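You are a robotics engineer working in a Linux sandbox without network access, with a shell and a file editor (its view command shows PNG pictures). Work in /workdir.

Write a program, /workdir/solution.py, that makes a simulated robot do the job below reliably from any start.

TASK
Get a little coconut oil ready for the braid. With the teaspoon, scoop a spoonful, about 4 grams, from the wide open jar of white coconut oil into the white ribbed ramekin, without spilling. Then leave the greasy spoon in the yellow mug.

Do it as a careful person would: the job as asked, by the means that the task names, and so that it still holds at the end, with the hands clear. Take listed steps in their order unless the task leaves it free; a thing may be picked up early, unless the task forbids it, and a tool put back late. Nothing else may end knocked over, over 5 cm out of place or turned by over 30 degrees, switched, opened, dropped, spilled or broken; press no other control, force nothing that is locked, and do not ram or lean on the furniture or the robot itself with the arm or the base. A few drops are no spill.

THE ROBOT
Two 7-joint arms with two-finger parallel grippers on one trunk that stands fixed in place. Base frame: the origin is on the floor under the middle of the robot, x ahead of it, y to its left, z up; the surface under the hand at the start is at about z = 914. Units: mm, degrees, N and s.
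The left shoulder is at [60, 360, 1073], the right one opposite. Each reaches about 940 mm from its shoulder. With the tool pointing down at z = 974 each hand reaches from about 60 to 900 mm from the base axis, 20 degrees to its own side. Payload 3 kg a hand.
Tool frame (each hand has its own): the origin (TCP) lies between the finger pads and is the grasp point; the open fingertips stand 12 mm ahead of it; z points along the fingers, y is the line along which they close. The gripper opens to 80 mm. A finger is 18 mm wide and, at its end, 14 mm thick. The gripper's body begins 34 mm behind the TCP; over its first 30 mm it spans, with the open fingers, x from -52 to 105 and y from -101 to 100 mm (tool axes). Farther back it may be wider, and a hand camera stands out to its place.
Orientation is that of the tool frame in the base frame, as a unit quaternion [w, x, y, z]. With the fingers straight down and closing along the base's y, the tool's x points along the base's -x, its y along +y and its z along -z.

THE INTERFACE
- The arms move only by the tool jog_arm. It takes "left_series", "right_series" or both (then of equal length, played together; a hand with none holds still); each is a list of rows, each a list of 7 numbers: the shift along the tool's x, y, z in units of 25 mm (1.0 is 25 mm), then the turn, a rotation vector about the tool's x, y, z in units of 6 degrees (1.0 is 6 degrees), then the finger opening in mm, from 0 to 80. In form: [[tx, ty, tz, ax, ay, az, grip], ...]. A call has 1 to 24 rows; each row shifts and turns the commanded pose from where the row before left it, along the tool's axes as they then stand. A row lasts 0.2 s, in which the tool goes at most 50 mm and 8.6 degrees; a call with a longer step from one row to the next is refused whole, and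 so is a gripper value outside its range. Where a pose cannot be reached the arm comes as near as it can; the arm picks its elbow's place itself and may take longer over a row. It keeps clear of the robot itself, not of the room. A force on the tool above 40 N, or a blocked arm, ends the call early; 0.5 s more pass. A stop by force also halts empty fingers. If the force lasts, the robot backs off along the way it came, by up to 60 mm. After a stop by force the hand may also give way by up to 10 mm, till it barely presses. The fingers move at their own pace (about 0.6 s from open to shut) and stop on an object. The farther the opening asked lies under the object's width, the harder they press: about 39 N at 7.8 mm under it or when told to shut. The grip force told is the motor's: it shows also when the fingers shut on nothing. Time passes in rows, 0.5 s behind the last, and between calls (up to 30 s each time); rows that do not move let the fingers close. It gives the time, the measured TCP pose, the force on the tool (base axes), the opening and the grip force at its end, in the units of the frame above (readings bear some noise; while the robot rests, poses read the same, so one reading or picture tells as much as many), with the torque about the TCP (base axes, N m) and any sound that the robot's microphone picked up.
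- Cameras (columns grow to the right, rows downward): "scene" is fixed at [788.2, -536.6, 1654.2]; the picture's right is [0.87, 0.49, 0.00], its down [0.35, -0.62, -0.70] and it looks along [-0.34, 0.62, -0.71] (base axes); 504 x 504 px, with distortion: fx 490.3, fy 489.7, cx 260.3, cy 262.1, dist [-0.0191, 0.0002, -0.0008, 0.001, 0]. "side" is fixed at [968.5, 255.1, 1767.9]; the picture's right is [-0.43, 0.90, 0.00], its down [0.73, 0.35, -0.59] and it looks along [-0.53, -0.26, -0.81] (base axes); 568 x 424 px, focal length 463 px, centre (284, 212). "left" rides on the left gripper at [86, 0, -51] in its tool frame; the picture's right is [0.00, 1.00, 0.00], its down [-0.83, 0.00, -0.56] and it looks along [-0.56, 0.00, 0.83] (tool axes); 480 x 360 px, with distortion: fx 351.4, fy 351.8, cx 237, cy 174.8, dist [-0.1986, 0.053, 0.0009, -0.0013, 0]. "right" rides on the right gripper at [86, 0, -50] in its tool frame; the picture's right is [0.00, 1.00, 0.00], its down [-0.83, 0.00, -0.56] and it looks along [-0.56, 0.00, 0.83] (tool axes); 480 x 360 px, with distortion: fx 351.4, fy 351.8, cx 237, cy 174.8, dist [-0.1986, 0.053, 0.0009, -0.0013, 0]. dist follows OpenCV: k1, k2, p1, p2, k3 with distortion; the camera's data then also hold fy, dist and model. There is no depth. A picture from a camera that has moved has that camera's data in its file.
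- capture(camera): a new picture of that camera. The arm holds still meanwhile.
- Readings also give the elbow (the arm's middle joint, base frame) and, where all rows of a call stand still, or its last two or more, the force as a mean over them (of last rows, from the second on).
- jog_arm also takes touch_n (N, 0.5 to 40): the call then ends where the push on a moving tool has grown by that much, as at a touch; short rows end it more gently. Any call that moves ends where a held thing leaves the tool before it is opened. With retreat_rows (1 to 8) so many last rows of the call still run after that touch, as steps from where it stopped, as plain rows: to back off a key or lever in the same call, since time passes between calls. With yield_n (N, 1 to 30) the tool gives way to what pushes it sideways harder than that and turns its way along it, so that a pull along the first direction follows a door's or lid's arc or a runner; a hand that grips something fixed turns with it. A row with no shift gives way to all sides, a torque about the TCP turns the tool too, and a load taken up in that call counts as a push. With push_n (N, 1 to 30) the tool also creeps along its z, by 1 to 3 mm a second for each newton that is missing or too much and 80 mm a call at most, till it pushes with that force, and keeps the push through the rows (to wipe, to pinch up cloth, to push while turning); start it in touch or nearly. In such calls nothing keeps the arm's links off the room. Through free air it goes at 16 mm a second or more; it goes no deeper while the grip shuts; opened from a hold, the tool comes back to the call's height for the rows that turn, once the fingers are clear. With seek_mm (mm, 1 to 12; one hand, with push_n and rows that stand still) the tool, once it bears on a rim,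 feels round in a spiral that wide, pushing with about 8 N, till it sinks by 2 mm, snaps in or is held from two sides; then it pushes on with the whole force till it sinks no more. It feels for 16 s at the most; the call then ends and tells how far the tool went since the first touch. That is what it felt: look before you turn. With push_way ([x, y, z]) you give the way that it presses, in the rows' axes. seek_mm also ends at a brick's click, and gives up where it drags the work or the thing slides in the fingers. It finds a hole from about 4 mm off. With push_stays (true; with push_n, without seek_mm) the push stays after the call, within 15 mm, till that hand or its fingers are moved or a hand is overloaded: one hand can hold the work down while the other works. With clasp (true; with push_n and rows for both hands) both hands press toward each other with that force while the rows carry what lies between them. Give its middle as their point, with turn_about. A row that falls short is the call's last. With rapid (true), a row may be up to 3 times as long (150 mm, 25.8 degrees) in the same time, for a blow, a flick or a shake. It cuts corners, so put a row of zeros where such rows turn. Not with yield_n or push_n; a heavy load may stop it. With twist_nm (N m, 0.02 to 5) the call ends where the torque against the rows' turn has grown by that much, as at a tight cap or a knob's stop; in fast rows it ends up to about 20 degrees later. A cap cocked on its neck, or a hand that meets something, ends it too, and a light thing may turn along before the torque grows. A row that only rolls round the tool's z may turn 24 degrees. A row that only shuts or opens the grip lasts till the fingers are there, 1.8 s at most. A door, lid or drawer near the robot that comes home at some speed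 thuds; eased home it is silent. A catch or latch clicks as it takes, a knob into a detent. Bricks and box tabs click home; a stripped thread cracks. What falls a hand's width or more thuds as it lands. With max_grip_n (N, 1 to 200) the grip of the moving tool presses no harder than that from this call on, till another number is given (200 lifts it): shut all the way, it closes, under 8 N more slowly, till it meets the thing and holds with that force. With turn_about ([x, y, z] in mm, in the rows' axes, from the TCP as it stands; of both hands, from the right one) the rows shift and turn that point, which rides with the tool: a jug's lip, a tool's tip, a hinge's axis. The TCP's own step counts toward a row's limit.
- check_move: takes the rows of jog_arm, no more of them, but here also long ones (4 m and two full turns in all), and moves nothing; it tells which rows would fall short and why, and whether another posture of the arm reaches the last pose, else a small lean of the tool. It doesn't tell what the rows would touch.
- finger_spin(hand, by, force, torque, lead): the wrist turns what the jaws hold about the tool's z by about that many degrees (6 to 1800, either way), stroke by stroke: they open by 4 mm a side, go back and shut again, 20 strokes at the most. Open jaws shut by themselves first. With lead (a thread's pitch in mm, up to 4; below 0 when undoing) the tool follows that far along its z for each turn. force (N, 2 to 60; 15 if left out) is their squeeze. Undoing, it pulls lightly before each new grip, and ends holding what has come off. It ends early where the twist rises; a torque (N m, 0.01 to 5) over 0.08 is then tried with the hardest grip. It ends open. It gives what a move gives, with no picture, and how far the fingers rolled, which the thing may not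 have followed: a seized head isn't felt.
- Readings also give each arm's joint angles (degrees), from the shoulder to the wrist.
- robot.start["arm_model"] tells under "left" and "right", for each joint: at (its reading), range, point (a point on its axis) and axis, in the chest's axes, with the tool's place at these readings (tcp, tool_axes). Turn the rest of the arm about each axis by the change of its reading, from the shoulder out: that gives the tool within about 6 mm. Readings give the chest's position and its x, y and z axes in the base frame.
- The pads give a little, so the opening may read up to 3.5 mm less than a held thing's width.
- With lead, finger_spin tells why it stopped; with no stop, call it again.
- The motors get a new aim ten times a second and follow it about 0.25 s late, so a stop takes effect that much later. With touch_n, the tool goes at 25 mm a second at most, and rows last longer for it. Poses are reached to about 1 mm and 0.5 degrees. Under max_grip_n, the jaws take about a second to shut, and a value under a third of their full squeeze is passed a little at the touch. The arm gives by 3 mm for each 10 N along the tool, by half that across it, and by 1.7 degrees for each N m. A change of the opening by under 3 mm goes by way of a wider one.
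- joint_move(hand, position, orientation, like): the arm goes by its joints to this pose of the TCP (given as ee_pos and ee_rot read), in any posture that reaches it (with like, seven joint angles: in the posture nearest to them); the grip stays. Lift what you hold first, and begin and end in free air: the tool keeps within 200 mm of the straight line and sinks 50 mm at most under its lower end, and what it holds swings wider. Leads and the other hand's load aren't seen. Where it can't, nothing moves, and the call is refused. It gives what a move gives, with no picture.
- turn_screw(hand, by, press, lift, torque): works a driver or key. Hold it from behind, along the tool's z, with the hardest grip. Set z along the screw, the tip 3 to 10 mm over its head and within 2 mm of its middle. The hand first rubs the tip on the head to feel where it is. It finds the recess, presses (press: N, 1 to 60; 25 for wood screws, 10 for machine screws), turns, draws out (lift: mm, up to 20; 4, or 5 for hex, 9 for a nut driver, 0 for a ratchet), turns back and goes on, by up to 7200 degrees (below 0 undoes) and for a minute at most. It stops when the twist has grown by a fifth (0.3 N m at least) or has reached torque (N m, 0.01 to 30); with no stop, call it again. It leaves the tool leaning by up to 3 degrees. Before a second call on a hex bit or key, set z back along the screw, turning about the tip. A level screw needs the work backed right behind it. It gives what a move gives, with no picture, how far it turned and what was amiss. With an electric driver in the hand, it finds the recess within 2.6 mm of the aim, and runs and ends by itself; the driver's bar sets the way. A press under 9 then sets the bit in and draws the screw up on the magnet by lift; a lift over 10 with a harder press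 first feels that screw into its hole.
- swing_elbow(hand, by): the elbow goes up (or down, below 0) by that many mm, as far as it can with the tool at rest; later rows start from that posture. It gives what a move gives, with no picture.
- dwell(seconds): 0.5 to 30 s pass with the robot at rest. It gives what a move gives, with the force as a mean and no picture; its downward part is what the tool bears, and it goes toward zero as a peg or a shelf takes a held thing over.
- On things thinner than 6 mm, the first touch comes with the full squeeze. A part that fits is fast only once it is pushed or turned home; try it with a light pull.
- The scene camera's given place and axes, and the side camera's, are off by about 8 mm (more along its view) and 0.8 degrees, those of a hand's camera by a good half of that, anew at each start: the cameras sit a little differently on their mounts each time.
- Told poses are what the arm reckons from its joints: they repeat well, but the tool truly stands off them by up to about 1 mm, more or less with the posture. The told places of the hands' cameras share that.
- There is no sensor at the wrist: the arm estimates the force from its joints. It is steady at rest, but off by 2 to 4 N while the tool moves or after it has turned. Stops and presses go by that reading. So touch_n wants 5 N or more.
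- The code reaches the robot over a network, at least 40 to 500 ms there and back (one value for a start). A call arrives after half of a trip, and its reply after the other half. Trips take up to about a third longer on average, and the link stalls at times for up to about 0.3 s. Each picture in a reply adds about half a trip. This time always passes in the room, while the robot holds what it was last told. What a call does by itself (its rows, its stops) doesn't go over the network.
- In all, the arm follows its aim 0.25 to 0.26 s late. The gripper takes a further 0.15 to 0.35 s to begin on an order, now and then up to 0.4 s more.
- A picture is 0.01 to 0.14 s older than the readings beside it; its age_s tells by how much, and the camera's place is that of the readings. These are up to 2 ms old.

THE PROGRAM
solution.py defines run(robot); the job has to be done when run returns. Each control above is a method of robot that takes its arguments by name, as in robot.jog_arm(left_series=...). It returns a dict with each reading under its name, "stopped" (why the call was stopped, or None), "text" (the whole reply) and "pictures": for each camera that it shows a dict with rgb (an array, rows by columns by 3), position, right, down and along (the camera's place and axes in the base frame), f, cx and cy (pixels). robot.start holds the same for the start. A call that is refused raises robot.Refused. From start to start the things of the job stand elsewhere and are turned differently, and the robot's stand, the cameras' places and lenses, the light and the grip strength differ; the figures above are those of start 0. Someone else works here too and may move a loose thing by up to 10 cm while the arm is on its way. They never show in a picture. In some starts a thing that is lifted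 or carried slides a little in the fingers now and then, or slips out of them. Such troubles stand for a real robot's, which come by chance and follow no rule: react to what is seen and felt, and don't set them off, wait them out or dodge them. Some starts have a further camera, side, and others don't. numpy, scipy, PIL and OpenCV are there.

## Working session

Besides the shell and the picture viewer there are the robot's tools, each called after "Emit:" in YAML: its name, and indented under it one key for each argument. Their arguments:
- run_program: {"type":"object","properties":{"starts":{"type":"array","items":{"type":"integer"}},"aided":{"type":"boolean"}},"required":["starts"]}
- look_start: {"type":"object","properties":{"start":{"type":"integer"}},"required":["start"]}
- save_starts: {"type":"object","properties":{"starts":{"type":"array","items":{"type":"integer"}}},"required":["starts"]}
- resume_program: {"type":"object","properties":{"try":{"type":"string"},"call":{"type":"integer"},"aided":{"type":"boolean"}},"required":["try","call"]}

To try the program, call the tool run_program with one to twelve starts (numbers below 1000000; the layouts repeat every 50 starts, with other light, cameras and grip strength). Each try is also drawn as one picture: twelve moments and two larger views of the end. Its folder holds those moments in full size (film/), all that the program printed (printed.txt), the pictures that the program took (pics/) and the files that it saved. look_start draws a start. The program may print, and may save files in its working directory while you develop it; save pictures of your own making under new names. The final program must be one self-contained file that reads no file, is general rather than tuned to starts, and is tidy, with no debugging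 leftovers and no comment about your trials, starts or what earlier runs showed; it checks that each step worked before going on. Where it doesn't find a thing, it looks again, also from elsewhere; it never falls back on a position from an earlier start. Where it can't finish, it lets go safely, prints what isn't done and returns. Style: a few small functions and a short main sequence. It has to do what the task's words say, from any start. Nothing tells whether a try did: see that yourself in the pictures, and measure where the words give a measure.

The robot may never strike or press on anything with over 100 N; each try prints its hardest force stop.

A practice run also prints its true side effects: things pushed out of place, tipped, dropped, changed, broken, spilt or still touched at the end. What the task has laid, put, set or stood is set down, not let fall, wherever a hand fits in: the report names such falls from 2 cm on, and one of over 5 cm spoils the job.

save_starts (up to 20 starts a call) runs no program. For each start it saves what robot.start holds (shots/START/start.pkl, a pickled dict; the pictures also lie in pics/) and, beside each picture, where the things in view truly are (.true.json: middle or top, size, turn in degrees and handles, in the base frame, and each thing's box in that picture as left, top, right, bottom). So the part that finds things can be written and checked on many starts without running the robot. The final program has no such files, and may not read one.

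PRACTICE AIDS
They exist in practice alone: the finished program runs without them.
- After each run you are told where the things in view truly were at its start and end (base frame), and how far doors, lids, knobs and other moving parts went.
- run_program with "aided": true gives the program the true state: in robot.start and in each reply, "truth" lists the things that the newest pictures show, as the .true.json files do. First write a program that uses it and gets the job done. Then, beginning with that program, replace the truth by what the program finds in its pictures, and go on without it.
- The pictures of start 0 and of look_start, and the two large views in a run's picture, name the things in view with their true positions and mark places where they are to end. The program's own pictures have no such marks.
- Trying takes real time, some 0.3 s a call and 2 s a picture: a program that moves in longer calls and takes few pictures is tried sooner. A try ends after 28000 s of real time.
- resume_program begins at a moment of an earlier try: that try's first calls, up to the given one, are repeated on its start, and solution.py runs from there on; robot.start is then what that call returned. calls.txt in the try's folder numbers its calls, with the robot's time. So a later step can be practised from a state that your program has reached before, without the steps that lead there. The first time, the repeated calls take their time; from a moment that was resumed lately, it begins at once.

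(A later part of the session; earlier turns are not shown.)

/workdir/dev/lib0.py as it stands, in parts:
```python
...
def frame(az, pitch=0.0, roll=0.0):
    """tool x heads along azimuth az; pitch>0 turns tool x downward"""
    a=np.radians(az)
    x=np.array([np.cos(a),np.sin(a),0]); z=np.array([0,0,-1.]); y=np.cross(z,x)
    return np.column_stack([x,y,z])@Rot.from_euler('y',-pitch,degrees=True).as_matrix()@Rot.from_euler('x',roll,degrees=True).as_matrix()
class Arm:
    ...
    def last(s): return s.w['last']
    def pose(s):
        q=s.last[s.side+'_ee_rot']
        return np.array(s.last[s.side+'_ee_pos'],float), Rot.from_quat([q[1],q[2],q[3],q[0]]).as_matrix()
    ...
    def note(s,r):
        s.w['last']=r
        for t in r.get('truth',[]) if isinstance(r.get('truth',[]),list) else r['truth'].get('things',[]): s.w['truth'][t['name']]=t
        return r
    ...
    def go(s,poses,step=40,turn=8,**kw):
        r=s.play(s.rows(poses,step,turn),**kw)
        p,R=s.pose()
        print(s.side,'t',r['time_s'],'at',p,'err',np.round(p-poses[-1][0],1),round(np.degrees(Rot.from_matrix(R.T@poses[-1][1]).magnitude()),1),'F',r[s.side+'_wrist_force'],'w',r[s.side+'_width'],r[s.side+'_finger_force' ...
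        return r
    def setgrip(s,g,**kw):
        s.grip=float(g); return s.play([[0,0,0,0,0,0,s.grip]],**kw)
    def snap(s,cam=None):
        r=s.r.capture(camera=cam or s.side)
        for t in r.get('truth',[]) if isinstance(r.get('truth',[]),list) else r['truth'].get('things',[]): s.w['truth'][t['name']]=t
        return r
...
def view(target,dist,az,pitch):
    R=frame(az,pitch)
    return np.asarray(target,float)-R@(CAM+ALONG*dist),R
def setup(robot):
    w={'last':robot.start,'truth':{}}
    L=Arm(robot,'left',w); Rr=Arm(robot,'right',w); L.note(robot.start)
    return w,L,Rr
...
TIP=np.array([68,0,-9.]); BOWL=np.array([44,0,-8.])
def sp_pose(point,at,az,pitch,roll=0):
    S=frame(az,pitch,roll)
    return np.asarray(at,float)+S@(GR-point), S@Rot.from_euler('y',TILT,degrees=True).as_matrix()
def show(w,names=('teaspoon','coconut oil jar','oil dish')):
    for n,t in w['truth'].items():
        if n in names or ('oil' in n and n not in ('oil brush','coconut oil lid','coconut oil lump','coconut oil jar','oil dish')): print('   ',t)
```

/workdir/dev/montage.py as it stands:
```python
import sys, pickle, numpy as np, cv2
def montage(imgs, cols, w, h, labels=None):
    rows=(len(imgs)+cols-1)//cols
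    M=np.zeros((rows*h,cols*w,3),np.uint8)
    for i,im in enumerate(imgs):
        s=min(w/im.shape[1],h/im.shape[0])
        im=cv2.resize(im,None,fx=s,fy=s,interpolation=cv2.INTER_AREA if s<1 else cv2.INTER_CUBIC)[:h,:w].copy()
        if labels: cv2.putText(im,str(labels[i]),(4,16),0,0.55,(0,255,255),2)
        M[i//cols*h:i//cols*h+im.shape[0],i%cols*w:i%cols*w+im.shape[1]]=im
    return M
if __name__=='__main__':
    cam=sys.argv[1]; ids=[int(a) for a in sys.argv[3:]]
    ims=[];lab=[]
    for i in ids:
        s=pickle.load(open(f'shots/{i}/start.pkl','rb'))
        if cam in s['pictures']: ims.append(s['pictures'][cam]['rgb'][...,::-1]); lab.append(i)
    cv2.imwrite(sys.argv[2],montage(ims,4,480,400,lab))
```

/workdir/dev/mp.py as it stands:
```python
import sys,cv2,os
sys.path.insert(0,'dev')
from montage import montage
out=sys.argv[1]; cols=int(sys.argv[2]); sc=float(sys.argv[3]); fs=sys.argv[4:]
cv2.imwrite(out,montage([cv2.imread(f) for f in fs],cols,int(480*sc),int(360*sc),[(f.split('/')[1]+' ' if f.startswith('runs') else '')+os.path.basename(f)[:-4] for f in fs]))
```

Emit:
run_program:
  starts: [0]
  aided: true

```text
start 0: the program ran to its end; ended at 55 s after 48 calls; force stops 0; side effects: spoon is still touched; picture: runs/005_start0/film.png
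truly, at the start (base frame, mm): teaspoon middle [614.0, 263.0, 921.0], turned -166.0 degrees; coconut oil jar middle [437.0, -127.0, 954.0], turned 156.0 degrees; oil dish middle [645.0, -184.0, 937.0], turned 72.0 degrees; mug middle [769.0, -40.0, 961.0], turned -62.0 degrees; pizza key middle [503.0, -398.0, 1092.0], slid to -0.0 (shut 0.0, open 2.0); popcorn key middle [545.0, -398.0, 1092.0], slid to -0.0 (shut 0.0, open 2.0); plate key middle [524.0, -398.0, 1078.0], slid to -0.0 (shut 0.0, open 2.0); drink key middle [545.0, -398.0, 1078.0], slid to -0.0 (shut 0.0, open 2.0); melt key middle [502.0, -398.0, 1064.0], slid to -0.0 (shut 0.0, open 2.0); soften key middle [524.0, -398.0, 1064.0], slid to -0.0 (shut 0.0, open 2.0); one minute key middle [502.0, -398.0, 1050.0], slid to -0.0 (shut 0.0, open 2.0); reheat key middle [545.0, -398.0, 1064.0], slid to -0.0 (shut 0.0, open 2.0); thirty second key middle [524.0, -398.0, 1050.0], slid to -0.0 (shut 0.0, open 2.0); ten second key middle [545.0, -398.0, 1050.0], slid to -0.0 (shut 0.0, open 2.0); three key middle [502.0, -398.0, 1030.0], slid to -0.0 (shut 0.0, open 2.0); two key middle [523.0, -398.0, 1030.0], slid to -0.0 (shut 0.0, open 2.0)
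truly, at the end (base frame, mm): teaspoon middle [465.0, -85.0, 1066.0], turned -126.0 degrees; coconut oil jar middle [437.0, -127.0, 954.0], turned 156.0 degrees; oil dish middle [645.0, -184.0, 937.0], turned 72.0 degrees; mug middle [769.0, -40.0, 961.0], turned -62.0 degrees; pizza key middle [503.0, -398.0, 1092.0], slid to -0.0 (shut 0.0, open 2.0); popcorn key middle [545.0, -398.0, 1092.0], slid to -0.0 (shut 0.0, open 2.0); drink key middle [545.0, -398.0, 1078.0], slid to -0.0 (shut 0.0, open 2.0); stop key middle [544.0, -398.0, 985.0], slid to -0.0 (shut 0.0, open 2.0); door release button middle [523.0, -396.0, 956.0], slid to -0.0 (shut 0.0, open 5.0); microwave door middle [750.0, -411.0, 1055.0], turned to -0.0 degrees (shut 0.0, open 100.0); microwave middle [709.0, -569.0, 1049.0], turned 180.0 degrees
truly, parts that move: pizza key slides from 0 (shut) to 2 (open) mm: -0 at the start, -0 to -0 on the way, -0 at the end; popcorn key slides from 0 (shut) to 2 (open) mm: -0 at the start, -0 to -0 on the way, -0 at the end; plate key slides from 0 (shut) to 2 (open) mm: -0 at the start, -0 to -0 on the way, -0 at the end; drink key slides from 0 (shut) to 2 (open) mm: -0 at the start, -0 to -0 on the way, -0 at the end; melt key slides from 0 (shut) to 2 (open) mm: -0 at the start, -0 to -0 on the way, -0 at the end; soften key slides from 0 (shut) to 2 (open) mm: -0 at the start, -0 to -0 on the way, -0 at the end; one minute key slides from 0 (shut) to 2 (open) mm: -0 at the start, -0 to -0 on the way, -0 at the end; reheat key slides from 0 (shut) to 2 (open) mm: -0 at the start, -0 to -0 on the way, -0 at the end
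0.1  0.5  0. ] 0.1 F [0.1, -1.1, 0.6] w 30.0 0.0 q [4.8, 25.4, -1.2, 103.2, 15.5, 67.1, 35.6]
    {'name': 'teaspoon', 'centre': [626.0, 260.0, 921.0], 'size': [140.0, 29.0, 14.0], 'yaw': -138.0, 'tilt': 14, 'foot_top_z': [910.0, 932.0], 'handles': [[640.0, 273.0, 921.0]]}
STOP stopped in row 9 (left hand): the held thing left the tool; the commanded pose is now the measured one
left t 35.5 at [ 649.7  280.6 1063.1] err [ -0.9  -0.  -66.3] 0.1 F [0.6, -0.8, 0.1] w 0.0 30.6 q [4.5, 17.4, -1.5, 94.9, 14.2, 82.8, 39.4]
    {'name': 'teaspoon', 'centre': [658.0, 233.0, 922.0], 'size': [140.0, 29.0, 14.0], 'yaw': -122.0, 'tilt': 176, 'foot_top_z': [911.0, 933.0], 'handles': [[668.0, 250.0, 923.0]]}
left t 37.4 at [674.9 260.  968.9] err [-0.1 -0.2 -0.5] 0.2 F [0.1, -0.2, 1.8] w 30.0 0.1 q [6.2, 23.9, -2.0, 100.2, 20.2, 66.7, 52.6]
left t 38.8 at [675.  260.  969.1] err [-0.  -0.2 -0.3] 0.2 F [0.0, 0.0, 2.1] w 30.0 0.1 q [6.3, 23.9, -2.0, 100.2, 20.2, 66.6, 52.6]
left t 40.1 at [675.2 260.2 970.1] err [ 0.2 -0.   0.7] 0.3 F [-0.1, 0.3, 1.6] w 30.0 0.1 q [6.3, 24.2, -2.0, 99.5, 19.9, 67.5, 52.7]
left t 42.8 at [675.8 260.5 929. ] err [ 0.8  0.3 -0.4] 0.3 F [0.4, -1.8, 0.4] w 30.0 0.0 q [6.2, 27.3, -1.7, 101.0, 20.6, 63.1, 51.1]
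    {'name': 'teaspoon', 'centre': [658.0, 233.0, 922.0], 'size': [140.0, 29.0, 14.0], 'yaw': -122.0, 'tilt': 176, 'foot_top_z': [911.0, 933.0], 'handles': [[669.0, 249.0, 923.0]]}
left t 47.5 at [ 674.   260.9 1129.4] err [-1.   0.7  0. ] 0.1 F [0.5, -1.0, 0.1] w 7.2 38.8 q [5.6, 17.3, -2.3, 86.3, 18.2, 86.3, 58.5]
    {'name': 'teaspoon', 'centre': [656.0, 234.0, 1123.0], 'size': [140.0, 29.0, 14.0], 'yaw': -122.0, 'tilt': 176, 'foot_top_z': [1111.0, 1134.0], 'handles': [[667.0, 250.0, 1124.0]]}
right t 50.6 at [ 382.9 -275.7 1128.8] err [-0.2 -0.5  0.2] 0.5 F [-0.6, 2.4, 0.3] w 80.0 0.1 q [29.2, -53.2, -21.7, 157.5, 4.2, 59.4, -58.5]
left t 54.2 at [ 470.6  -77.  1095.6] err [-0.9  0.7 -0.1] 0.5 F [0.0, 0.0, 0.1] w 7.2 38.9 q [63.8, 15.3, -7.9, 96.8, -30.6, 82.8, 118.4]
    {'name': 'teaspoon', 'centre': [465.0, -85.0, 1066.0], 'size': [140.0, 29.0, 14.0], 'yaw': -126.0, 'tilt': 119, 'foot_top_z': [1002.0, 1131.0], 'handles': [[470.0, -78.0, 1083.0]]}
    {'name': 'coconut oil jar', 'centre': [437.0, -127.0, 954.0], 'size': [84.0, 84.0, 80.0], 'yaw': 156.0, 'tilt': 0, 'foot_top_z': [914.0, 994.0]}
    {'name': 'oil dish', 'centre': [645.0, -184.0, 937.0], 'size': [90.0, 88.0, 46.0], 'yaw': 72.0, 'tilt': 0, 'foot_top_z': [914.0, 960.0]}
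```

```bash
cd /workdir; grep -E "STOP|teaspoon|w [0-9]\." runs/005_start0/printed.txt | cut -c1-200; python3 dev/mp.py tmp/m.png 6 0.66 $(ls runs/005_start0/pics/*.png | grep -v 000_)
```

```text
    {'name': 'teaspoon', 'centre': [631.0, 202.0, 921.0], 'size': [140.0, 29.0, 14.0], 'yaw': -164.0, 'tilt': 11, 'foot_top_z': [911.0, 931.0], 'handles': [[650.0, 208.0, 921.0]]}
left t 12.4 at [ 662.3  212.2 1129.6] err [-0.2  0.3  0.2] 0.3 F [-0.8, -0.1, -0.4] w 0.0 29.4 q [8.5, 24.1, 2.6, 74.7, 8.8, 98.6, 29.2]
    {'name': 'teaspoon', 'centre': [624.0, 249.0, 921.0], 'size': [140.0, 29.0, 14.0], 'yaw': -141.0, 'tilt': 13, 'foot_top_z': [911.0, 932.0], 'handles': [[639.0, 261.0, 921.0]]}
    {'name': 'teaspoon', 'centre': [624.0, 248.0, 921.0], 'size': [140.0, 29.0, 14.0], 'yaw': -142.0, 'tilt': 9, 'foot_top_z': [912.0, 931.0], 'handles': [[639.0, 260.0, 921.0]]}
STOP stopped in row 7 (left hand): the held thing left the tool; the commanded pose is now the measured one
left t 23.8 at [ 649.6  269.7 1041.8] err [  0.7   0.5 -87.6] 0.2 F [-1.6, -0.2, -0.9] w 0.0 29.7 q [5.3, 18.6, -1.1, 96.3, 14.2, 80.4, 39.2]
    {'name': 'teaspoon', 'centre': [626.0, 260.0, 921.0], 'size': [140.0, 29.0, 14.0], 'yaw': -140.0, 'tilt': 18, 'foot_top_z': [910.0, 933.0], 'handles': [[641.0, 273.0, 921.0]]}
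    {'name': 'teaspoon', 'centre': [626.0, 260.0, 921.0], 'size': [140.0, 29.0, 14.0], 'yaw': -138.0, 'tilt': 14, 'foot_top_z': [910.0, 932.0], 'handles': [[640.0, 273.0, 921.0]]}
STOP stopped in row 9 (left hand): the held thing left the tool; the commanded pose is now the measured one
left t 35.5 at [ 649.7  280.6 1063.1] err [ -0.9  -0.  -66.3] 0.1 F [0.6, -0.8, 0.1] w 0.0 30.6 q [4.5, 17.4, -1.5, 94.9, 14.2, 82.8, 39.4]
    {'name': 'teaspoon', 'centre': [658.0, 233.0, 922.0], 'size': [140.0, 29.0, 14.0], 'yaw': -122.0, 'tilt': 176, 'foot_top_z': [911.0, 933.0], 'handles': [[668.0, 250.0, 923.0]]}
    {'name': 'teaspoon', 'centre': [658.0, 233.0, 922.0], 'size': [140.0, 29.0, 14.0], 'yaw': -122.0, 'tilt': 176, 'foot_top_z': [911.0, 933.0], 'handles': [[669.0, 249.0, 923.0]]}
left t 47.5 at [ 674.   260.9 1129.4] err [-1.   0.7  0. ] 0.1 F [0.5, -1.0, 0.1] w 7.2 38.8 q [5.6, 17.3, -2.3, 86.3, 18.2, 86.3, 58.5]
    {'name': 'teaspoon', 'centre': [656.0, 234.0, 1123.0], 'size': [140.0, 29.0, 14.0], 'yaw': -122.0, 'tilt': 176, 'foot_top_z': [1111.0, 1134.0], 'handles': [[667.0, 250.0, 1124.0]]}
left t 54.2 at [ 470.6  -77.  1095.6] err [-0.9  0.7 -0.1] 0.5 F [0.0, 0.0, 0.1] w 7.2 38.9 q [63.8, 15.3, -7.9, 96.8, -30.6, 82.8, 118.4]
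    {'name': 'teaspoon', 'centre': [465.0, -85.0, 1066.0], 'size': [140.0, 29.0, 14.0], 'yaw': -126.0, 'tilt': 119, 'foot_top_z': [1002.0, 1131.0], 'handles': [[470.0, -78.0, 1083.0]]}
```

View /workdir/tmp/m.png

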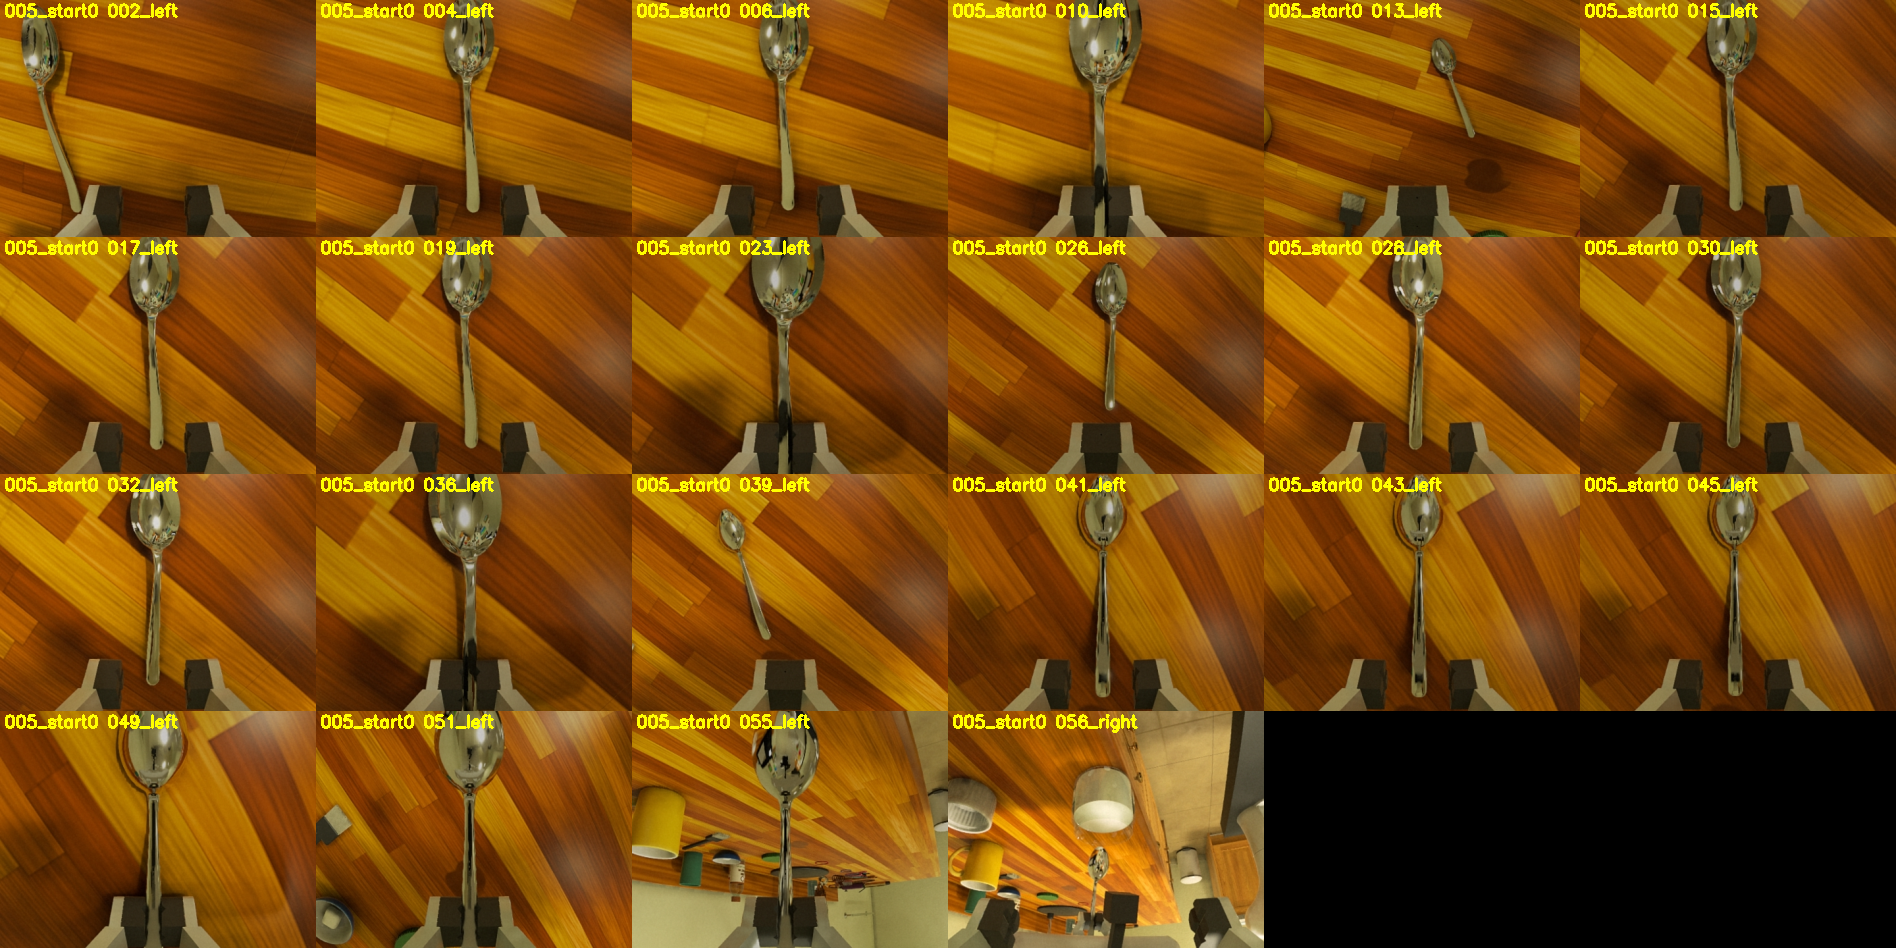

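```bash
cd /workdir; cat >> dev/lib0.py <<'E'
_print=print
def print(*a):
    with open('log.txt','a') as f: _print(*a,file=f)
E
cat > dev/e4.py <<'E'
def run(robot):
    global TILT,GR
    w,L,R=setup(robot)
    T=w['truth']
    for s,tilt in ((-15,15),(-15,15),(0,10),(-28,20),(-28,20),(-15,25)):
        TILT=tilt; t=np.radians(tilt)
        GR=np.array([s-12*np.sin(t),0,-(9*np.sin(t)+0.5+12*np.cos(t))])
        for i in range(2):
            sp=np.array(T['teaspoon']['centre']); sp[2]=914; az=T['teaspoon']['yaw']
            L.grip=30.
            L.go([sp_pose(np.zeros(3),sp+[0,0,40],az,0)]); robot.dwell(seconds=1); L.snap()
        sp=np.array(T['teaspoon']['centre']); sp[2]=914; az=T['teaspoon']['yaw']
        L.go([sp_pose(np.zeros(3),sp+[0,0,20],az,0),sp_pose(np.zeros(3),sp,az,0)],step=8,touch_n=6)
        L.setgrip(0)
        def rel(tag):
            p,Rm=L.pose(); t=T['teaspoon']
            print('#',s,tilt,tag,L.last['time_s'],'w',L.last['left_width'],'rel',np.round(frame(az).T@(t['centre']-p),1),'tilt',t['tilt'],'dyaw',t['yaw']-az)
        rel('grip')
        for z in (100,200,100,200,100,200,2):
            L.go([sp_pose(np.zeros(3),sp+[0,0,z],az,0)],step=20); rel(z)
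            if L.last['left_width']<1: break
        L.setgrip(30)
        p,Rm=L.pose(); L.go([(p*[1,1,0]+[0,0,1100],Rm)]); L.snap()
E
cat dev/lib0.py dev/e4.py > solution.py
```

```text
(no output)
```

Emit:
run_program:
  starts: [0,5,10,17]
  aided: true

```text
start 0: the program ran to its end; ended at 103 s after 79 calls; force stops 0; side effects: none; picture: runs/006_start0/film.png
truly, at the start (base frame, mm): teaspoon middle [614.0, 263.0, 921.0], turned -166.0 degrees; coconut oil jar middle [437.0, -127.0, 954.0], turned 156.0 degrees; oil dish middle [645.0, -184.0, 937.0], turned 72.0 degrees; mug middle [769.0, -40.0, 961.0], turned -62.0 degrees; pizza key middle [503.0, -398.0, 1092.0], slid to -0.0 (shut 0.0, open 2.0); popcorn key middle [545.0, -398.0, 1092.0], slid to -0.0 (shut 0.0, open 2.0); plate key middle [524.0, -398.0, 1078.0], slid to -0.0 (shut 0.0, open 2.0); drink key middle [545.0, -398.0, 1078.0], slid to -0.0 (shut 0.0, open 2.0); melt key middle [502.0, -398.0, 1064.0], slid to -0.0 (shut 0.0, open 2.0); soften key middle [524.0, -398.0, 1064.0], slid to -0.0 (shut 0.0, open 2.0); one minute key middle [502.0, -398.0, 1050.0], slid to -0.0 (shut 0.0, open 2.0); reheat key middle [545.0, -398.0, 1064.0], slid to -0.0 (shut 0.0, open 2.0); thirty second key middle [524.0, -398.0, 1050.0], slid to -0.0 (shut 0.0, open 2.0); ten second key middle [545.0, -398.0, 1050.0], slid to -0.0 (shut 0.0, open 2.0); three key middle [502.0, -398.0, 1030.0], slid to -0.0 (shut 0.0, open 2.0); two key middle [523.0, -398.0, 1030.0], slid to -0.0 (shut 0.0, open 2.0)
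truly, at the end (base frame, mm): teaspoon middle [652.0, 259.0, 922.0], turned -13.0 degrees; coconut oil jar middle [437.0, -127.0, 954.0], turned 156.0 degrees; oil dish middle [645.0, -184.0, 937.0], turned 72.0 degrees; mug middle [769.0, -40.0, 961.0], turned -62.0 degrees; coconut oil lid middle [860.0, 400.0, 920.0], turned 180.0 degrees; pizza key middle [503.0, -398.0, 1092.0], slid to -0.0 (shut 0.0, open 2.0); popcorn key middle [545.0, -398.0, 1092.0], slid to -0.0 (shut 0.0, open 2.0); oil brush middle [920.0, 165.0, 918.0], turned -177.0 degrees; plate key middle [524.0, -398.0, 1078.0], slid to -0.0 (shut 0.0, open 2.0); drink key middle [545.0, -398.0, 1078.0], slid to -0.0 (shut 0.0, open 2.0); melt key middle [502.0, -398.0, 1064.0], slid to -0.0 (shut 0.0, open 2.0); soften key middle [524.0, -398.0, 1064.0], slid to -0.0 (shut 0.0, open 2.0); reheat key middle [545.0, -398.0, 1064.0], slid to -0.0 (shut 0.0, open 2.0); one minute key middle [502.0, -398.0, 1050.0], slid to -0.0 (shut 0.0, open 2.0); thirty second key middle [524.0, -398.0, 1050.0], slid to -0.0 (shut 0.0, open 2.0); ten second key middle [545.0, -398.0, 1050.0], slid to -0.0 (shut 0.0, open 2.0)
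truly, parts that move: pizza key slides from 0 (shut) to 2 (open) mm: -0 at the start, -0 to -0 on the way, -0 at the end; popcorn key slides from 0 (shut) to 2 (open) mm: -0 at the start, -0 to -0 on the way, -0 at the end; plate key slides from 0 (shut) to 2 (open) mm: -0 at the start, -0 to -0 on the way, -0 at the end; drink key slides from 0 (shut) to 2 (open) mm: -0 at the start, -0 to -0 on the way, -0 at the end; melt key slides from 0 (shut) to 2 (open) mm: -0 at the start, -0 to -0 on the way, -0 at the end; soften key slides from 0 (shut) to 2 (open) mm: -0 at the start, -0 to -0 on the way, -0 at the end; one minute key slides from 0 (shut) to 2 (open) mm: -0 at the start, -0 to -0 on the way, -0 at the end; reheat key slides from 0 (shut) to 2 (open) mm: -0 at the start, -0 to -0 on the way, -0 at the end

start 5: the program ran to its end; ended at 169 s after 108 calls; force stops 0; side effects: none; picture: runs/006_start5/film.png
truly, at the start (base frame, mm): teaspoon middle [527.0, 153.0, 921.0], turned -129.0 degrees; coconut oil jar middle [495.0, -29.0, 954.0], turned 96.0 degrees; oil dish middle [777.0, -179.0, 937.0], turned -132.0 degrees; mug middle [609.0, -163.0, 961.0], turned -137.0 degrees; pizza key middle [503.0, -398.0, 1092.0], slid to -0.0 (shut 0.0, open 2.0); potato key middle [524.0, -398.0, 1092.0], slid to -0.0 (shut 0.0, open 2.0); veg key middle [503.0, -398.0, 1078.0], slid to -0.0 (shut 0.0, open 2.0); popcorn key middle [545.0, -398.0, 1092.0], slid to -0.0 (shut 0.0, open 2.0); plate key middle [524.0, -398.0, 1078.0], slid to -0.0 (shut 0.0, open 2.0); melt key middle [503.0, -398.0, 1064.0], slid to -0.0 (shut 0.0, open 2.0); drink key middle [545.0, -398.0, 1078.0], slid to -0.0 (shut 0.0, open 2.0); soften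 key middle [524.0, -398.0, 1064.0], slid to -0.0 (shut 0.0, open 2.0); one minute key middle [503.0, -398.0, 1050.0], slid to -0.0 (shut 0.0, open 2.0); reheat key middle [545.0, -398.0, 1064.0], slid to -0.0 (shut 0.0, open 2.0); thirty second key middle [524.0, -398.0, 1050.0], slid to -0.0 (shut 0.0, open 2.0); ten second key middle [545.0, -398.0, 1050.0], slid to -0.0 (shut 0.0, open 2.0)
truly, at the end (base frame, mm): teaspoon middle [532.0, 216.0, 921.0], turned -128.0 degrees; coconut oil jar middle [495.0, -29.0, 954.0], turned 96.0 degrees; oil dish middle [777.0, -179.0, 937.0], turned -132.0 degrees; mug middle [609.0, -163.0, 961.0], turned -137.0 degrees; pizza key middle [503.0, -398.0, 1092.0], slid to -0.0 (shut 0.0, open 2.0); potato key middle [524.0, -398.0, 1092.0], slid to -0.0 (shut 0.0, open 2.0); veg key middle [503.0, -398.0, 1078.0], slid to -0.0 (shut 0.0, open 2.0); popcorn key middle [545.0, -398.0, 1092.0], slid to -0.0 (shut 0.0, open 2.0); plate key middle [524.0, -398.0, 1078.0], slid to -0.0 (shut 0.0, open 2.0); melt key middle [503.0, -398.0, 1064.0], slid to -0.0 (shut 0.0, open 2.0); drink key middle [545.0, -398.0, 1078.0], slid to -0.0 (shut 0.0, open 2.0); soften key middle [524.0, -398.0, 1064.0], slid to -0.0 (shut 0.0, open 2.0); one minute key middle [503.0, -398.0, 1050.0], slid to -0.0 (shut 0.0, open 2.0); reheat key middle [545.0, -398.0, 1064.0], slid to -0.0 (shut 0.0, open 2.0); thirty second key middle [524.0, -398.0, 1050.0], slid to -0.0 (shut 0.0, open 2.0); ten second key middle [545.0, -398.0, 1050.0], slid to -0.0 (shut 0.0, open 2.0)
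truly, parts that move: pizza key slides from 0 (shut) to 2 (open) mm: -0 at the start, -0 to -0 on the way, -0 at the end; potato key slides from 0 (shut) to 2 (open) mm: -0 at the start, -0 to -0 on the way, -0 at the end; veg key slides from 0 (shut) to 2 (open) mm: -0 at the start, -0 to -0 on the way, -0 at the end; popcorn key slides from 0 (shut) to 2 (open) mm: -0 at the start, -0 to -0 on the way, -0 at the end; plate key slides from 0 (shut) to 2 (open) mm: -0 at the start, -0 to -0 on the way, -0 at the end; melt key slides from 0 (shut) to 2 (open) mm: -0 at the start, -0 to -0 on the way, -0 at the end; drink key slides from 0 (shut) to 2 (open) mm: -0 at the start, -0 to -0 on the way, -0 at the end; soften key slides from 0 (shut) to 2 (open) mm: -0 at the start, -0 to -0 on the way, -0 at the end

start 10: the program ran to its end; ended at 126 s after 87 calls; force stops 0; side effects: none; picture: runs/006_start10/film.png
truly, at the start (base frame, mm): teaspoon middle [503.0, 282.0, 921.0], turned 169.0 degrees; coconut oil jar middle [581.0, -67.0, 954.0], turned -12.0 degrees; oil dish middle [745.0, -94.0, 937.0], turned 87.0 degrees; mug middle [561.0, -190.0, 961.0], turned 165.0 degrees; pizza key middle [503.0, -398.0, 1092.0], slid to -0.0 (shut 0.0, open 2.0); potato key middle [524.0, -398.0, 1092.0], slid to -0.0 (shut 0.0, open 2.0); popcorn key middle [545.0, -398.0, 1092.0], slid to -0.0 (shut 0.0, open 2.0); veg key middle [503.0, -398.0, 1078.0], slid to -0.0 (shut 0.0, open 2.0); plate key middle [524.0, -398.0, 1078.0], slid to -0.0 (shut 0.0, open 2.0); drink key middle [545.0, -398.0, 1078.0], slid to -0.0 (shut 0.0, open 2.0); melt key middle [502.0, -398.0, 1064.0], slid to -0.0 (shut 0.0, open 2.0); soften key middle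 [524.0, -398.0, 1064.0], slid to -0.0 (shut 0.0, open 2.0); reheat key middle [545.0, -398.0, 1064.0], slid to -0.0 (shut 0.0, open 2.0); one minute key middle [502.0, -398.0, 1050.0], slid to -0.0 (shut 0.0, open 2.0); thirty second key middle [524.0, -398.0, 1050.0], slid to -0.0 (shut 0.0, open 2.0); ten second key middle [545.0, -398.0, 1050.0], slid to -0.0 (shut 0.0, open 2.0)
truly, at the end (base frame, mm): teaspoon middle [574.0, 246.0, 921.0], turned 162.0 degrees; coconut oil jar middle [581.0, -67.0, 954.0], turned -12.0 degrees; oil dish middle [745.0, -94.0, 937.0], turned 87.0 degrees; mug middle [561.0, -190.0, 961.0], turned 165.0 degrees; pizza key middle [503.0, -398.0, 1092.0], slid to -0.0 (shut 0.0, open 2.0); potato key middle [524.0, -398.0, 1092.0], slid to -0.0 (shut 0.0, open 2.0); popcorn key middle [545.0, -398.0, 1092.0], slid to -0.0 (shut 0.0, open 2.0); veg key middle [503.0, -398.0, 1078.0], slid to -0.0 (shut 0.0, open 2.0); plate key middle [524.0, -398.0, 1078.0], slid to -0.0 (shut 0.0, open 2.0); drink key middle [545.0, -398.0, 1078.0], slid to -0.0 (shut 0.0, open 2.0); melt key middle [502.0, -398.0, 1064.0], slid to -0.0 (shut 0.0, open 2.0); soften key middle [524.0, -398.0, 1064.0], slid to -0.0 (shut 0.0, open 2.0); reheat key middle [545.0, -398.0, 1064.0], slid to -0.0 (shut 0.0, open 2.0); one minute key middle [502.0, -398.0, 1050.0], slid to -0.0 (shut 0.0, open 2.0); thirty second key middle [524.0, -398.0, 1050.0], slid to -0.0 (shut 0.0, open 2.0); ten second key middle [545.0, -398.0, 1050.0], slid to -0.0 (shut 0.0, open 2.0)
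truly, parts that move: pizza key slides from 0 (shut) to 2 (open) mm: -0 at the start, -0 to -0 on the way, -0 at the end; potato key slides from 0 (shut) to 2 (open) mm: -0 at the start, -0 to -0 on the way, -0 at the end; popcorn key slides from 0 (shut) to 2 (open) mm: -0 at the start, -0 to -0 on the way, -0 at the end; veg key slides from 0 (shut) to 2 (open) mm: -0 at the start, -0 to -0 on the way, -0 at the end; plate key slides from 0 (shut) to 2 (open) mm: -0 at the start, -0 to -0 on the way, -0 at the end; drink key slides from 0 (shut) to 2 (open) mm: -0 at the start, -0 to -0 on the way, -0 at the end; melt key slides from 0 (shut) to 2 (open) mm: -0 at the start, -0 to -0 on the way, -0 at the end; soften key slides from 0 (shut) to 2 (open) mm: -0 at the start, -0 to -0 on the way, -0 at the end

start 17: the program ran to its end; ended at 151 s after 108 calls; force stops 0; side effects: none; picture: runs/006_start17/film.png
truly, at the start (base frame, mm): teaspoon middle [559.0, 113.0, 921.0], turned 143.0 degrees; coconut oil jar middle [517.0, -37.0, 954.0], turned 46.0 degrees; oil dish middle [778.0, -56.0, 937.0], turned -126.0 degrees; mug middle [817.0, -269.0, 961.0], turned 137.0 degrees; pizza key middle [553.0, -398.0, 1092.0], slid to -0.0 (shut 0.0, open 2.0); potato key middle [574.0, -398.0, 1092.0], slid to -0.0 (shut 0.0, open 2.0); veg key middle [553.0, -398.0, 1078.0], slid to -0.0 (shut 0.0, open 2.0); popcorn key middle [595.0, -398.0, 1092.0], slid to -0.0 (shut 0.0, open 2.0); plate key middle [574.0, -398.0, 1078.0], slid to -0.0 (shut 0.0, open 2.0); melt key middle [553.0, -398.0, 1064.0], slid to -0.0 (shut 0.0, open 2.0); drink key middle [595.0, -398.0, 1078.0], slid to -0.0 (shut 0.0, open 2.0); soften key middle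 [574.0, -398.0, 1064.0], slid to -0.0 (shut 0.0, open 2.0); one minute key middle [553.0, -398.0, 1050.0], slid to -0.0 (shut 0.0, open 2.0); reheat key middle [595.0, -398.0, 1064.0], slid to -0.0 (shut 0.0, open 2.0); thirty second key middle [574.0, -398.0, 1050.0], slid to -0.0 (shut 0.0, open 2.0); ten second key middle [595.0, -398.0, 1050.0], slid to -0.0 (shut 0.0, open 2.0)
truly, at the end (base frame, mm): teaspoon middle [645.0, 49.0, 921.0], turned 143.0 degrees; coconut oil jar middle [517.0, -37.0, 954.0], turned 46.0 degrees; oil dish middle [778.0, -56.0, 937.0], turned -126.0 degrees; mug middle [817.0, -269.0, 961.0], turned 137.0 degrees; pizza key middle [553.0, -398.0, 1092.0], slid to -0.0 (shut 0.0, open 2.0); potato key middle [574.0, -398.0, 1092.0], slid to -0.0 (shut 0.0, open 2.0); veg key middle [553.0, -398.0, 1078.0], slid to -0.0 (shut 0.0, open 2.0); popcorn key middle [595.0, -398.0, 1092.0], slid to -0.0 (shut 0.0, open 2.0); plate key middle [574.0, -398.0, 1078.0], slid to -0.0 (shut 0.0, open 2.0); melt key middle [553.0, -398.0, 1064.0], slid to -0.0 (shut 0.0, open 2.0); drink key middle [595.0, -398.0, 1078.0], slid to -0.0 (shut 0.0, open 2.0); soften key middle [574.0, -398.0, 1064.0], slid to -0.0 (shut 0.0, open 2.0); one minute key middle [553.0, -398.0, 1050.0], slid to -0.0 (shut 0.0, open 2.0); reheat key middle [595.0, -398.0, 1064.0], slid to -0.0 (shut 0.0, open 2.0); thirty second key middle [574.0, -398.0, 1050.0], slid to -0.0 (shut 0.0, open 2.0); ten second key middle [595.0, -398.0, 1050.0], slid to -0.0 (shut 0.0, open 2.0)
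truly, parts that move: pizza key slides from 0 (shut) to 2 (open) mm: -0 at the start, -0 to -0 on the way, -0 at the end; potato key slides from 0 (shut) to 2 (open) mm: -0 at the start, -0 to -0 on the way, -0 at the end; veg key slides from 0 (shut) to 2 (open) mm: -0 at the start, -0 to -0 on the way, -0 at the end; popcorn key slides from 0 (shut) to 2 (open) mm: -0 at the start, -0 to -0 on the way, -0 at the end; plate key slides from 0 (shut) to 2 (open) mm: -0 at the start, -0 to -0 on the way, -0 at the end; melt key slides from 0 (shut) to 2 (open) mm: -0 at the start, -0 to -0 on the way, -0 at the end; drink key slides from 0 (shut) to 2 (open) mm: -0 at the start, -0 to -0 on the way, -0 at the end; soften key slides from 0 (shut) to 2 (open) mm: -0 at the start, -0 to -0 on the way, -0 at the end
```

```bash
cd /workdir; for d in $(ls -d runs/* | tail -4); do echo $d; grep '^#' $d/log.txt | awk '{ if($4=="grip") printf "\n%s %s: ", $2,$3; $1="";$2="";$3="";$5="";$6="";$8=""; gsub(/ +/," "); gsub(/dyaw.*/,""); printf "%s|", $0}'; echo; done
```

```text
runs/006_start0

-15 15:  grip 6.0 [18. 0.3 8.1] tilt 0 | 100 6.0 [18.2 0.5 8. ] tilt 0 | 200 6.0 [18.2 0.7 8.1] tilt 0 | 100 5.8 [15.9 0.2 10.1] tilt 4 | 200 5.8 [15.8 -0.3 9.1] tilt 4 | 100 5.8 [15.3 0.3 9.3] tilt 4 | 200 5.8 [16.1 0.9 9.2] tilt 4 | 2 5.8 [15.3 0.1 8.4] tilt 3 |
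-15 15:  grip 6.0 [17.6 -0. 6.9] tilt 0 | 100 0.0 [ 7.5 4.1 107.2] tilt 18 |
0 10:  grip 4.8 [ 2.6 -0.3 6.8] tilt 17 | 100 4.8 [ 2.7 -0.5 6.8] tilt 16 | 200 0.0 [-53.6 3.1 134.4] tilt 123 |
-28 20:  grip 0.0 [31.5 0.1 52. ] tilt 176 | 100 0.0 [31.6 -0.1 53. ] tilt 176 |
-28 20:  grip 0.0 [31. -2. 61.7] tilt 176 | 100 0.0 [31.2 -2.1 62.6] tilt 176 |
-15 25:  grip 0.0 [29.7 -4.8 68.7] tilt 176 | 100 0.0 [29. -5.6 69.9] tilt 176 |
runs/006_start10

-15 15:  grip 6.2 [18.3 0. 7.5] tilt 1 | 100 0.0 [ 5.3 -1. 107.1] tilt 5 |
-15 15:  grip 6.4 [18.8 -0.2 7.1] tilt 3 | 100 6.4 [18.7 -0.7 6.2] tilt 4 | 200 6.4 [18.4 -0.5 7.4] tilt 4 | 100 6.4 [19. -0.5 6.8] tilt 4 | 200 6.4 [18.4 -0.5 6.8] tilt 4 | 100 6.4 [19.1 0.3 7. ] tilt 3 | 200 6.4 [18.8 -0.6 6.7] tilt 4 | 2 0.0 [ 9.8 -5.6 72. ] tilt 13 |
0 10:  grip 5.0 [2.9 0.1 6.8] tilt 6 | 100 0.0 [ -9.9 0.4 106.2] tilt 5 |
-28 20:  grip 6.7 [32.5 -0.2 8.6] tilt 4 | 100 6.7 [31.1 0.1 9.6] tilt 4 | 200 6.7 [30.9 0.3 9.8] tilt 3 | 100 6.7 [31.6 -0.1 9.8] tilt 4 | 200 0.0 [ 4.6 0.3 198.1] tilt 3 |
-28 20:  grip 6.4 [32.3 -0.5 7.6] tilt 17 | 100 0.0 [ 19.1 -4.4 107.6] tilt 0 |
-15 25:  grip 5.9 [21.3 -0.3 8.4] tilt 3 | 100 5.9 [20.9 0.2 8.4] tilt 3 | 200 5.9 [20.6 0.3 8.6] tilt 3 | 100 5.9 [20.9 0.3 9. ] tilt 3 | 200 5.9 [21. 0.2 9. ] tilt 5 | 100 5.9 [20.7 -0.2 8.9] tilt 5 | 200 5.9 [20.3 0.1 9.1] tilt 5 | 2 5.9 [20.1 -0.2 8.9] tilt 5 |
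runs/006_start17

-15 15:  grip 6.1 [17.6 -0.7 7.5] tilt 3 | 100 6.1 [18.6 0.1 7.1] tilt 2 | 200 6.1 [18.1 -0.4 7.4] tilt 2 | 100 6.1 [19.2 -0.2 7.1] tilt 2 | 200 6.0 [17.1 -0.5 8.7] tilt 3 | 100 6.0 [17.3 -0.8 8.2] tilt 3 | 200 5.8 [15.4 -1.1 9.5] tilt 4 | 2 5.9 [15.9 -0.7 8.8] tilt 2 |
-15 15:  grip 6.1 [18. -0.3 7.5] tilt 2 | 100 6.1 [18.3 -0.8 7.8] tilt 2 | 200 6.1 [18.8 -0.3 7.6] tilt 2 | 100 6.1 [18.1 -0.2 7.5] tilt 2 | 200 6.0 [17.4 -0.5 9.2] tilt 4 | 100 6.0 [17.4 -1. 8.8] tilt 4 | 200 5.8 [15.1 -0.5 10.9] tilt 7 | 2 5.8 [14.4 -0.7 8.6] tilt 3 |
0 10:  grip 5.0 [ 2.1 -0.2 7.3] tilt 0 | 100 5.0 [ 2.8 -0.4 6.6] tilt 0 | 200 5.0 [ 2.9 -0.3 7.2] tilt 1 | 100 5.0 [ 2. -0.2 6.7] tilt 3 | 200 5.0 [ 1.6 -0.7 7.3] tilt 3 | 100 5.0 [ 1.7 -0.8 7.6] tilt 2 | 200 5.0 [ 1.5 -0.5 6.7] tilt 3 | 2 5.0 [ 1.9 -0.5 7.1] tilt 3 |
-28 20:  grip 6.7 [31.8 -0. 7.5] tilt 2 | 100 6.7 [32.2 -0.7 7.1] tilt 2 | 200 6.6 [32.1 -0.1 8.4] tilt 6 | 100 6.6 [32. -0.1 7.6] tilt 6 | 200 6.6 [31.9 -0.1 7.7] tilt 6 | 100 6.6 [31.9 -1.1 9.5] tilt 9 | 200 6.6 [32.1 -0.4 9.5] tilt 9 | 2 8.2 [31.6 -2.1 9.5] tilt 12 |
-28 20:  grip 6.7 [32.5 -0.1 8.3] tilt 2 | 100 6.7 [31.9 -0.2 8.3] tilt 3 | 200 6.7 [32.6 -0.3 7.5] tilt 3 | 100 6.7 [32.4 0.4 7.5] tilt 3 | 200 6.7 [31.9 -0.2 8.2] tilt 3 | 100 6.7 [31.5 -0.3 7.9] tilt 3 | 200 6.6 [32.4 -0. 8.2] tilt 5 | 2 6.6 [31.8 -0.2 8.5] tilt 5 |
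-15 25:  grip 6.0 [19.9 -0.2 8.5] tilt 4 | 100 6.0 [20.5 -0.2 8.5] tilt 3 | 200 6.0 [20.1 0.1 7.9] tilt 4 | 100 6.0 [20.6 -0.5 8.5] tilt 4 | 200 6.0 [20.3 -0.8 8.2] tilt 4 | 100 6.0 [20.1 -0.2 8.3] tilt 4 | 200 5.9 [19.6 -0. 8.8] tilt 7 | 2 5.9 [20.1 -1. 8.5] tilt 7 |
runs/006_start5

-15 15:  grip 6.1 [17.8 0. 7.5] tilt 0 | 100 6.1 [17.5 -0.2 7. ] tilt 1 | 200 6.1 [17.7 -0.2 7.3] tilt 1 | 100 6.1 [18.1 0.1 7.8] tilt 1 | 200 6.1 [17.4 0.1 7.6] tilt 0 | 100 6.1 [18.1 -0.1 7.7] tilt 0 | 200 6.1 [17.9 -0.2 7.6] tilt 0 | 2 6.1 [18. -0.2 7.6] tilt 0 |
-15 15:  grip 6.1 [18.1 0.3 7.2] tilt 1 | 100 6.1 [18.6 -0. 7. ] tilt 1 | 200 6.1 [19. 0.2 6.7] tilt 1 | 100 6.1 [18.3 0.2 7. ] tilt 0 | 200 6.1 [18.1 -0.2 7. ] tilt 1 | 100 6.1 [18.5 -0.5 7.4] tilt 1 | 200 6.1 [19.1 0.1 6.5] tilt 1 | 2 6.1 [18.4 0.4 6.5] tilt 1 |
0 10:  grip 5.1 [ 2.1 -0.3 7. ] tilt 5 | 100 5.1 [ 2.5 -0.4 6. ] tilt 5 | 200 5.1 [ 3.5 -0.2 5.9] tilt 5 | 100 5.1 [ 3.1 -0.3 7. ] tilt 5 | 200 5.1 [3.1 0.1 6.2] tilt 5 | 100 5.1 [2.9 0.2 6.9] tilt 5 | 200 5.1 [2.5 0.4 7.1] tilt 5 | 2 5.1 [ 2.7 -0.1 6.2] tilt 5 |
-28 20:  grip 6.4 [31.5 0.3 8.6] tilt 5 | 100 6.4 [31.4 0.3 8.3] tilt 5 | 200 6.4 [31.2 -0.3 8.7] tilt 5 | 100 6.4 [31.3 -0.3 8.6] tilt 6 | 200 6.4 [31.2 -0.3 7.9] tilt 6 | 100 6.4 [31.6 -0.6 8.2] tilt 5 | 200 6.4 [31.5 -0.1 8.1] tilt 5 | 2 6.4 [31.7 -0.1 8.9] tilt 6 |
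-28 20:  grip 6.7 [30.7 0.3 8.2] tilt 0 | 100 6.4 [31.9 0.5 7.9] tilt 1 | 200 6.4 [31.7 0.2 8.1] tilt 1 | 100 6.4 [31.4 0.3 7.8] tilt 1 | 200 6.4 [31.6 0. 7.8] tilt 1 | 100 6.4 [31.4 -0.4 8. ] tilt 1 | 200 6.4 [31.2 0.3 7.9] tilt 1 | 2 6.4 [31.7 0.2 7.8] tilt 1 |
-15 25:  grip 5.8 [20.4 0. 9.1] tilt 3 | 100 5.8 [20.1 -0.4 9.3] tilt 3 | 200 5.8 [20.4 -0.5 9.2] tilt 2 | 100 5.8 [19.7 0.1 9. ] tilt 2 | 200 5.8 [20.7 -0.1 8.7] tilt 2 | 100 5.8 [19.9 -0.1 8.8] tilt 2 | 200 5.8 [20.6 0.5 8.4] tilt 3 | 2 5.8 [19.7 -0.1 9.2] tilt 3 |
```

```bash
cd /workdir; cat > dev/e2.py <<'E'
def run(robot):
    w,L,R=setup(robot)
    T=w['truth']
    for k in range(4):
        for i in range(2):
            sp=np.array(T['teaspoon']['centre']); sp[2]=914; az=T['teaspoon']['yaw']
            L.grip=30.
            L.go([sp_pose(np.zeros(3),sp+[0,0,40],az,0)]); robot.dwell(seconds=1); L.snap()
        sp=np.array(T['teaspoon']['centre']); sp[2]=914; az=T['teaspoon']['yaw']
        L.go([sp_pose(np.zeros(3),sp+[0,0,20],az,0),sp_pose(np.zeros(3),sp,az,0)],step=8,touch_n=6)
        L.setgrip(0); L.snap(); show(w,('teaspoon',))
        L.go([sp_pose(np.zeros(3),sp+[0,0,140],az,0)],step=20); L.snap(); show(w,('teaspoon',))
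        if L.last['left_width']>3: break
    jar=np.array(T['coconut oil jar']['centre'])
    R.go([view(jar+[0,0,30],300,-150,25)])
    jar[2]=0
    A=63
    h=np.array([np.cos(np.radians(A)),np.sin(np.radians(A)),0])
    L.go([sp_pose(TIP,jar+[0,0,1060],A,30),sp_pose(TIP,jar-8*h+[0,0,1010],A,55)]); L.snap(); R.snap(); show(w)
    L.note(robot.dwell(seconds=0.5))
E
cat dev/lib0.py dev/e2.py > solution.py
```

```text
(no output)
```

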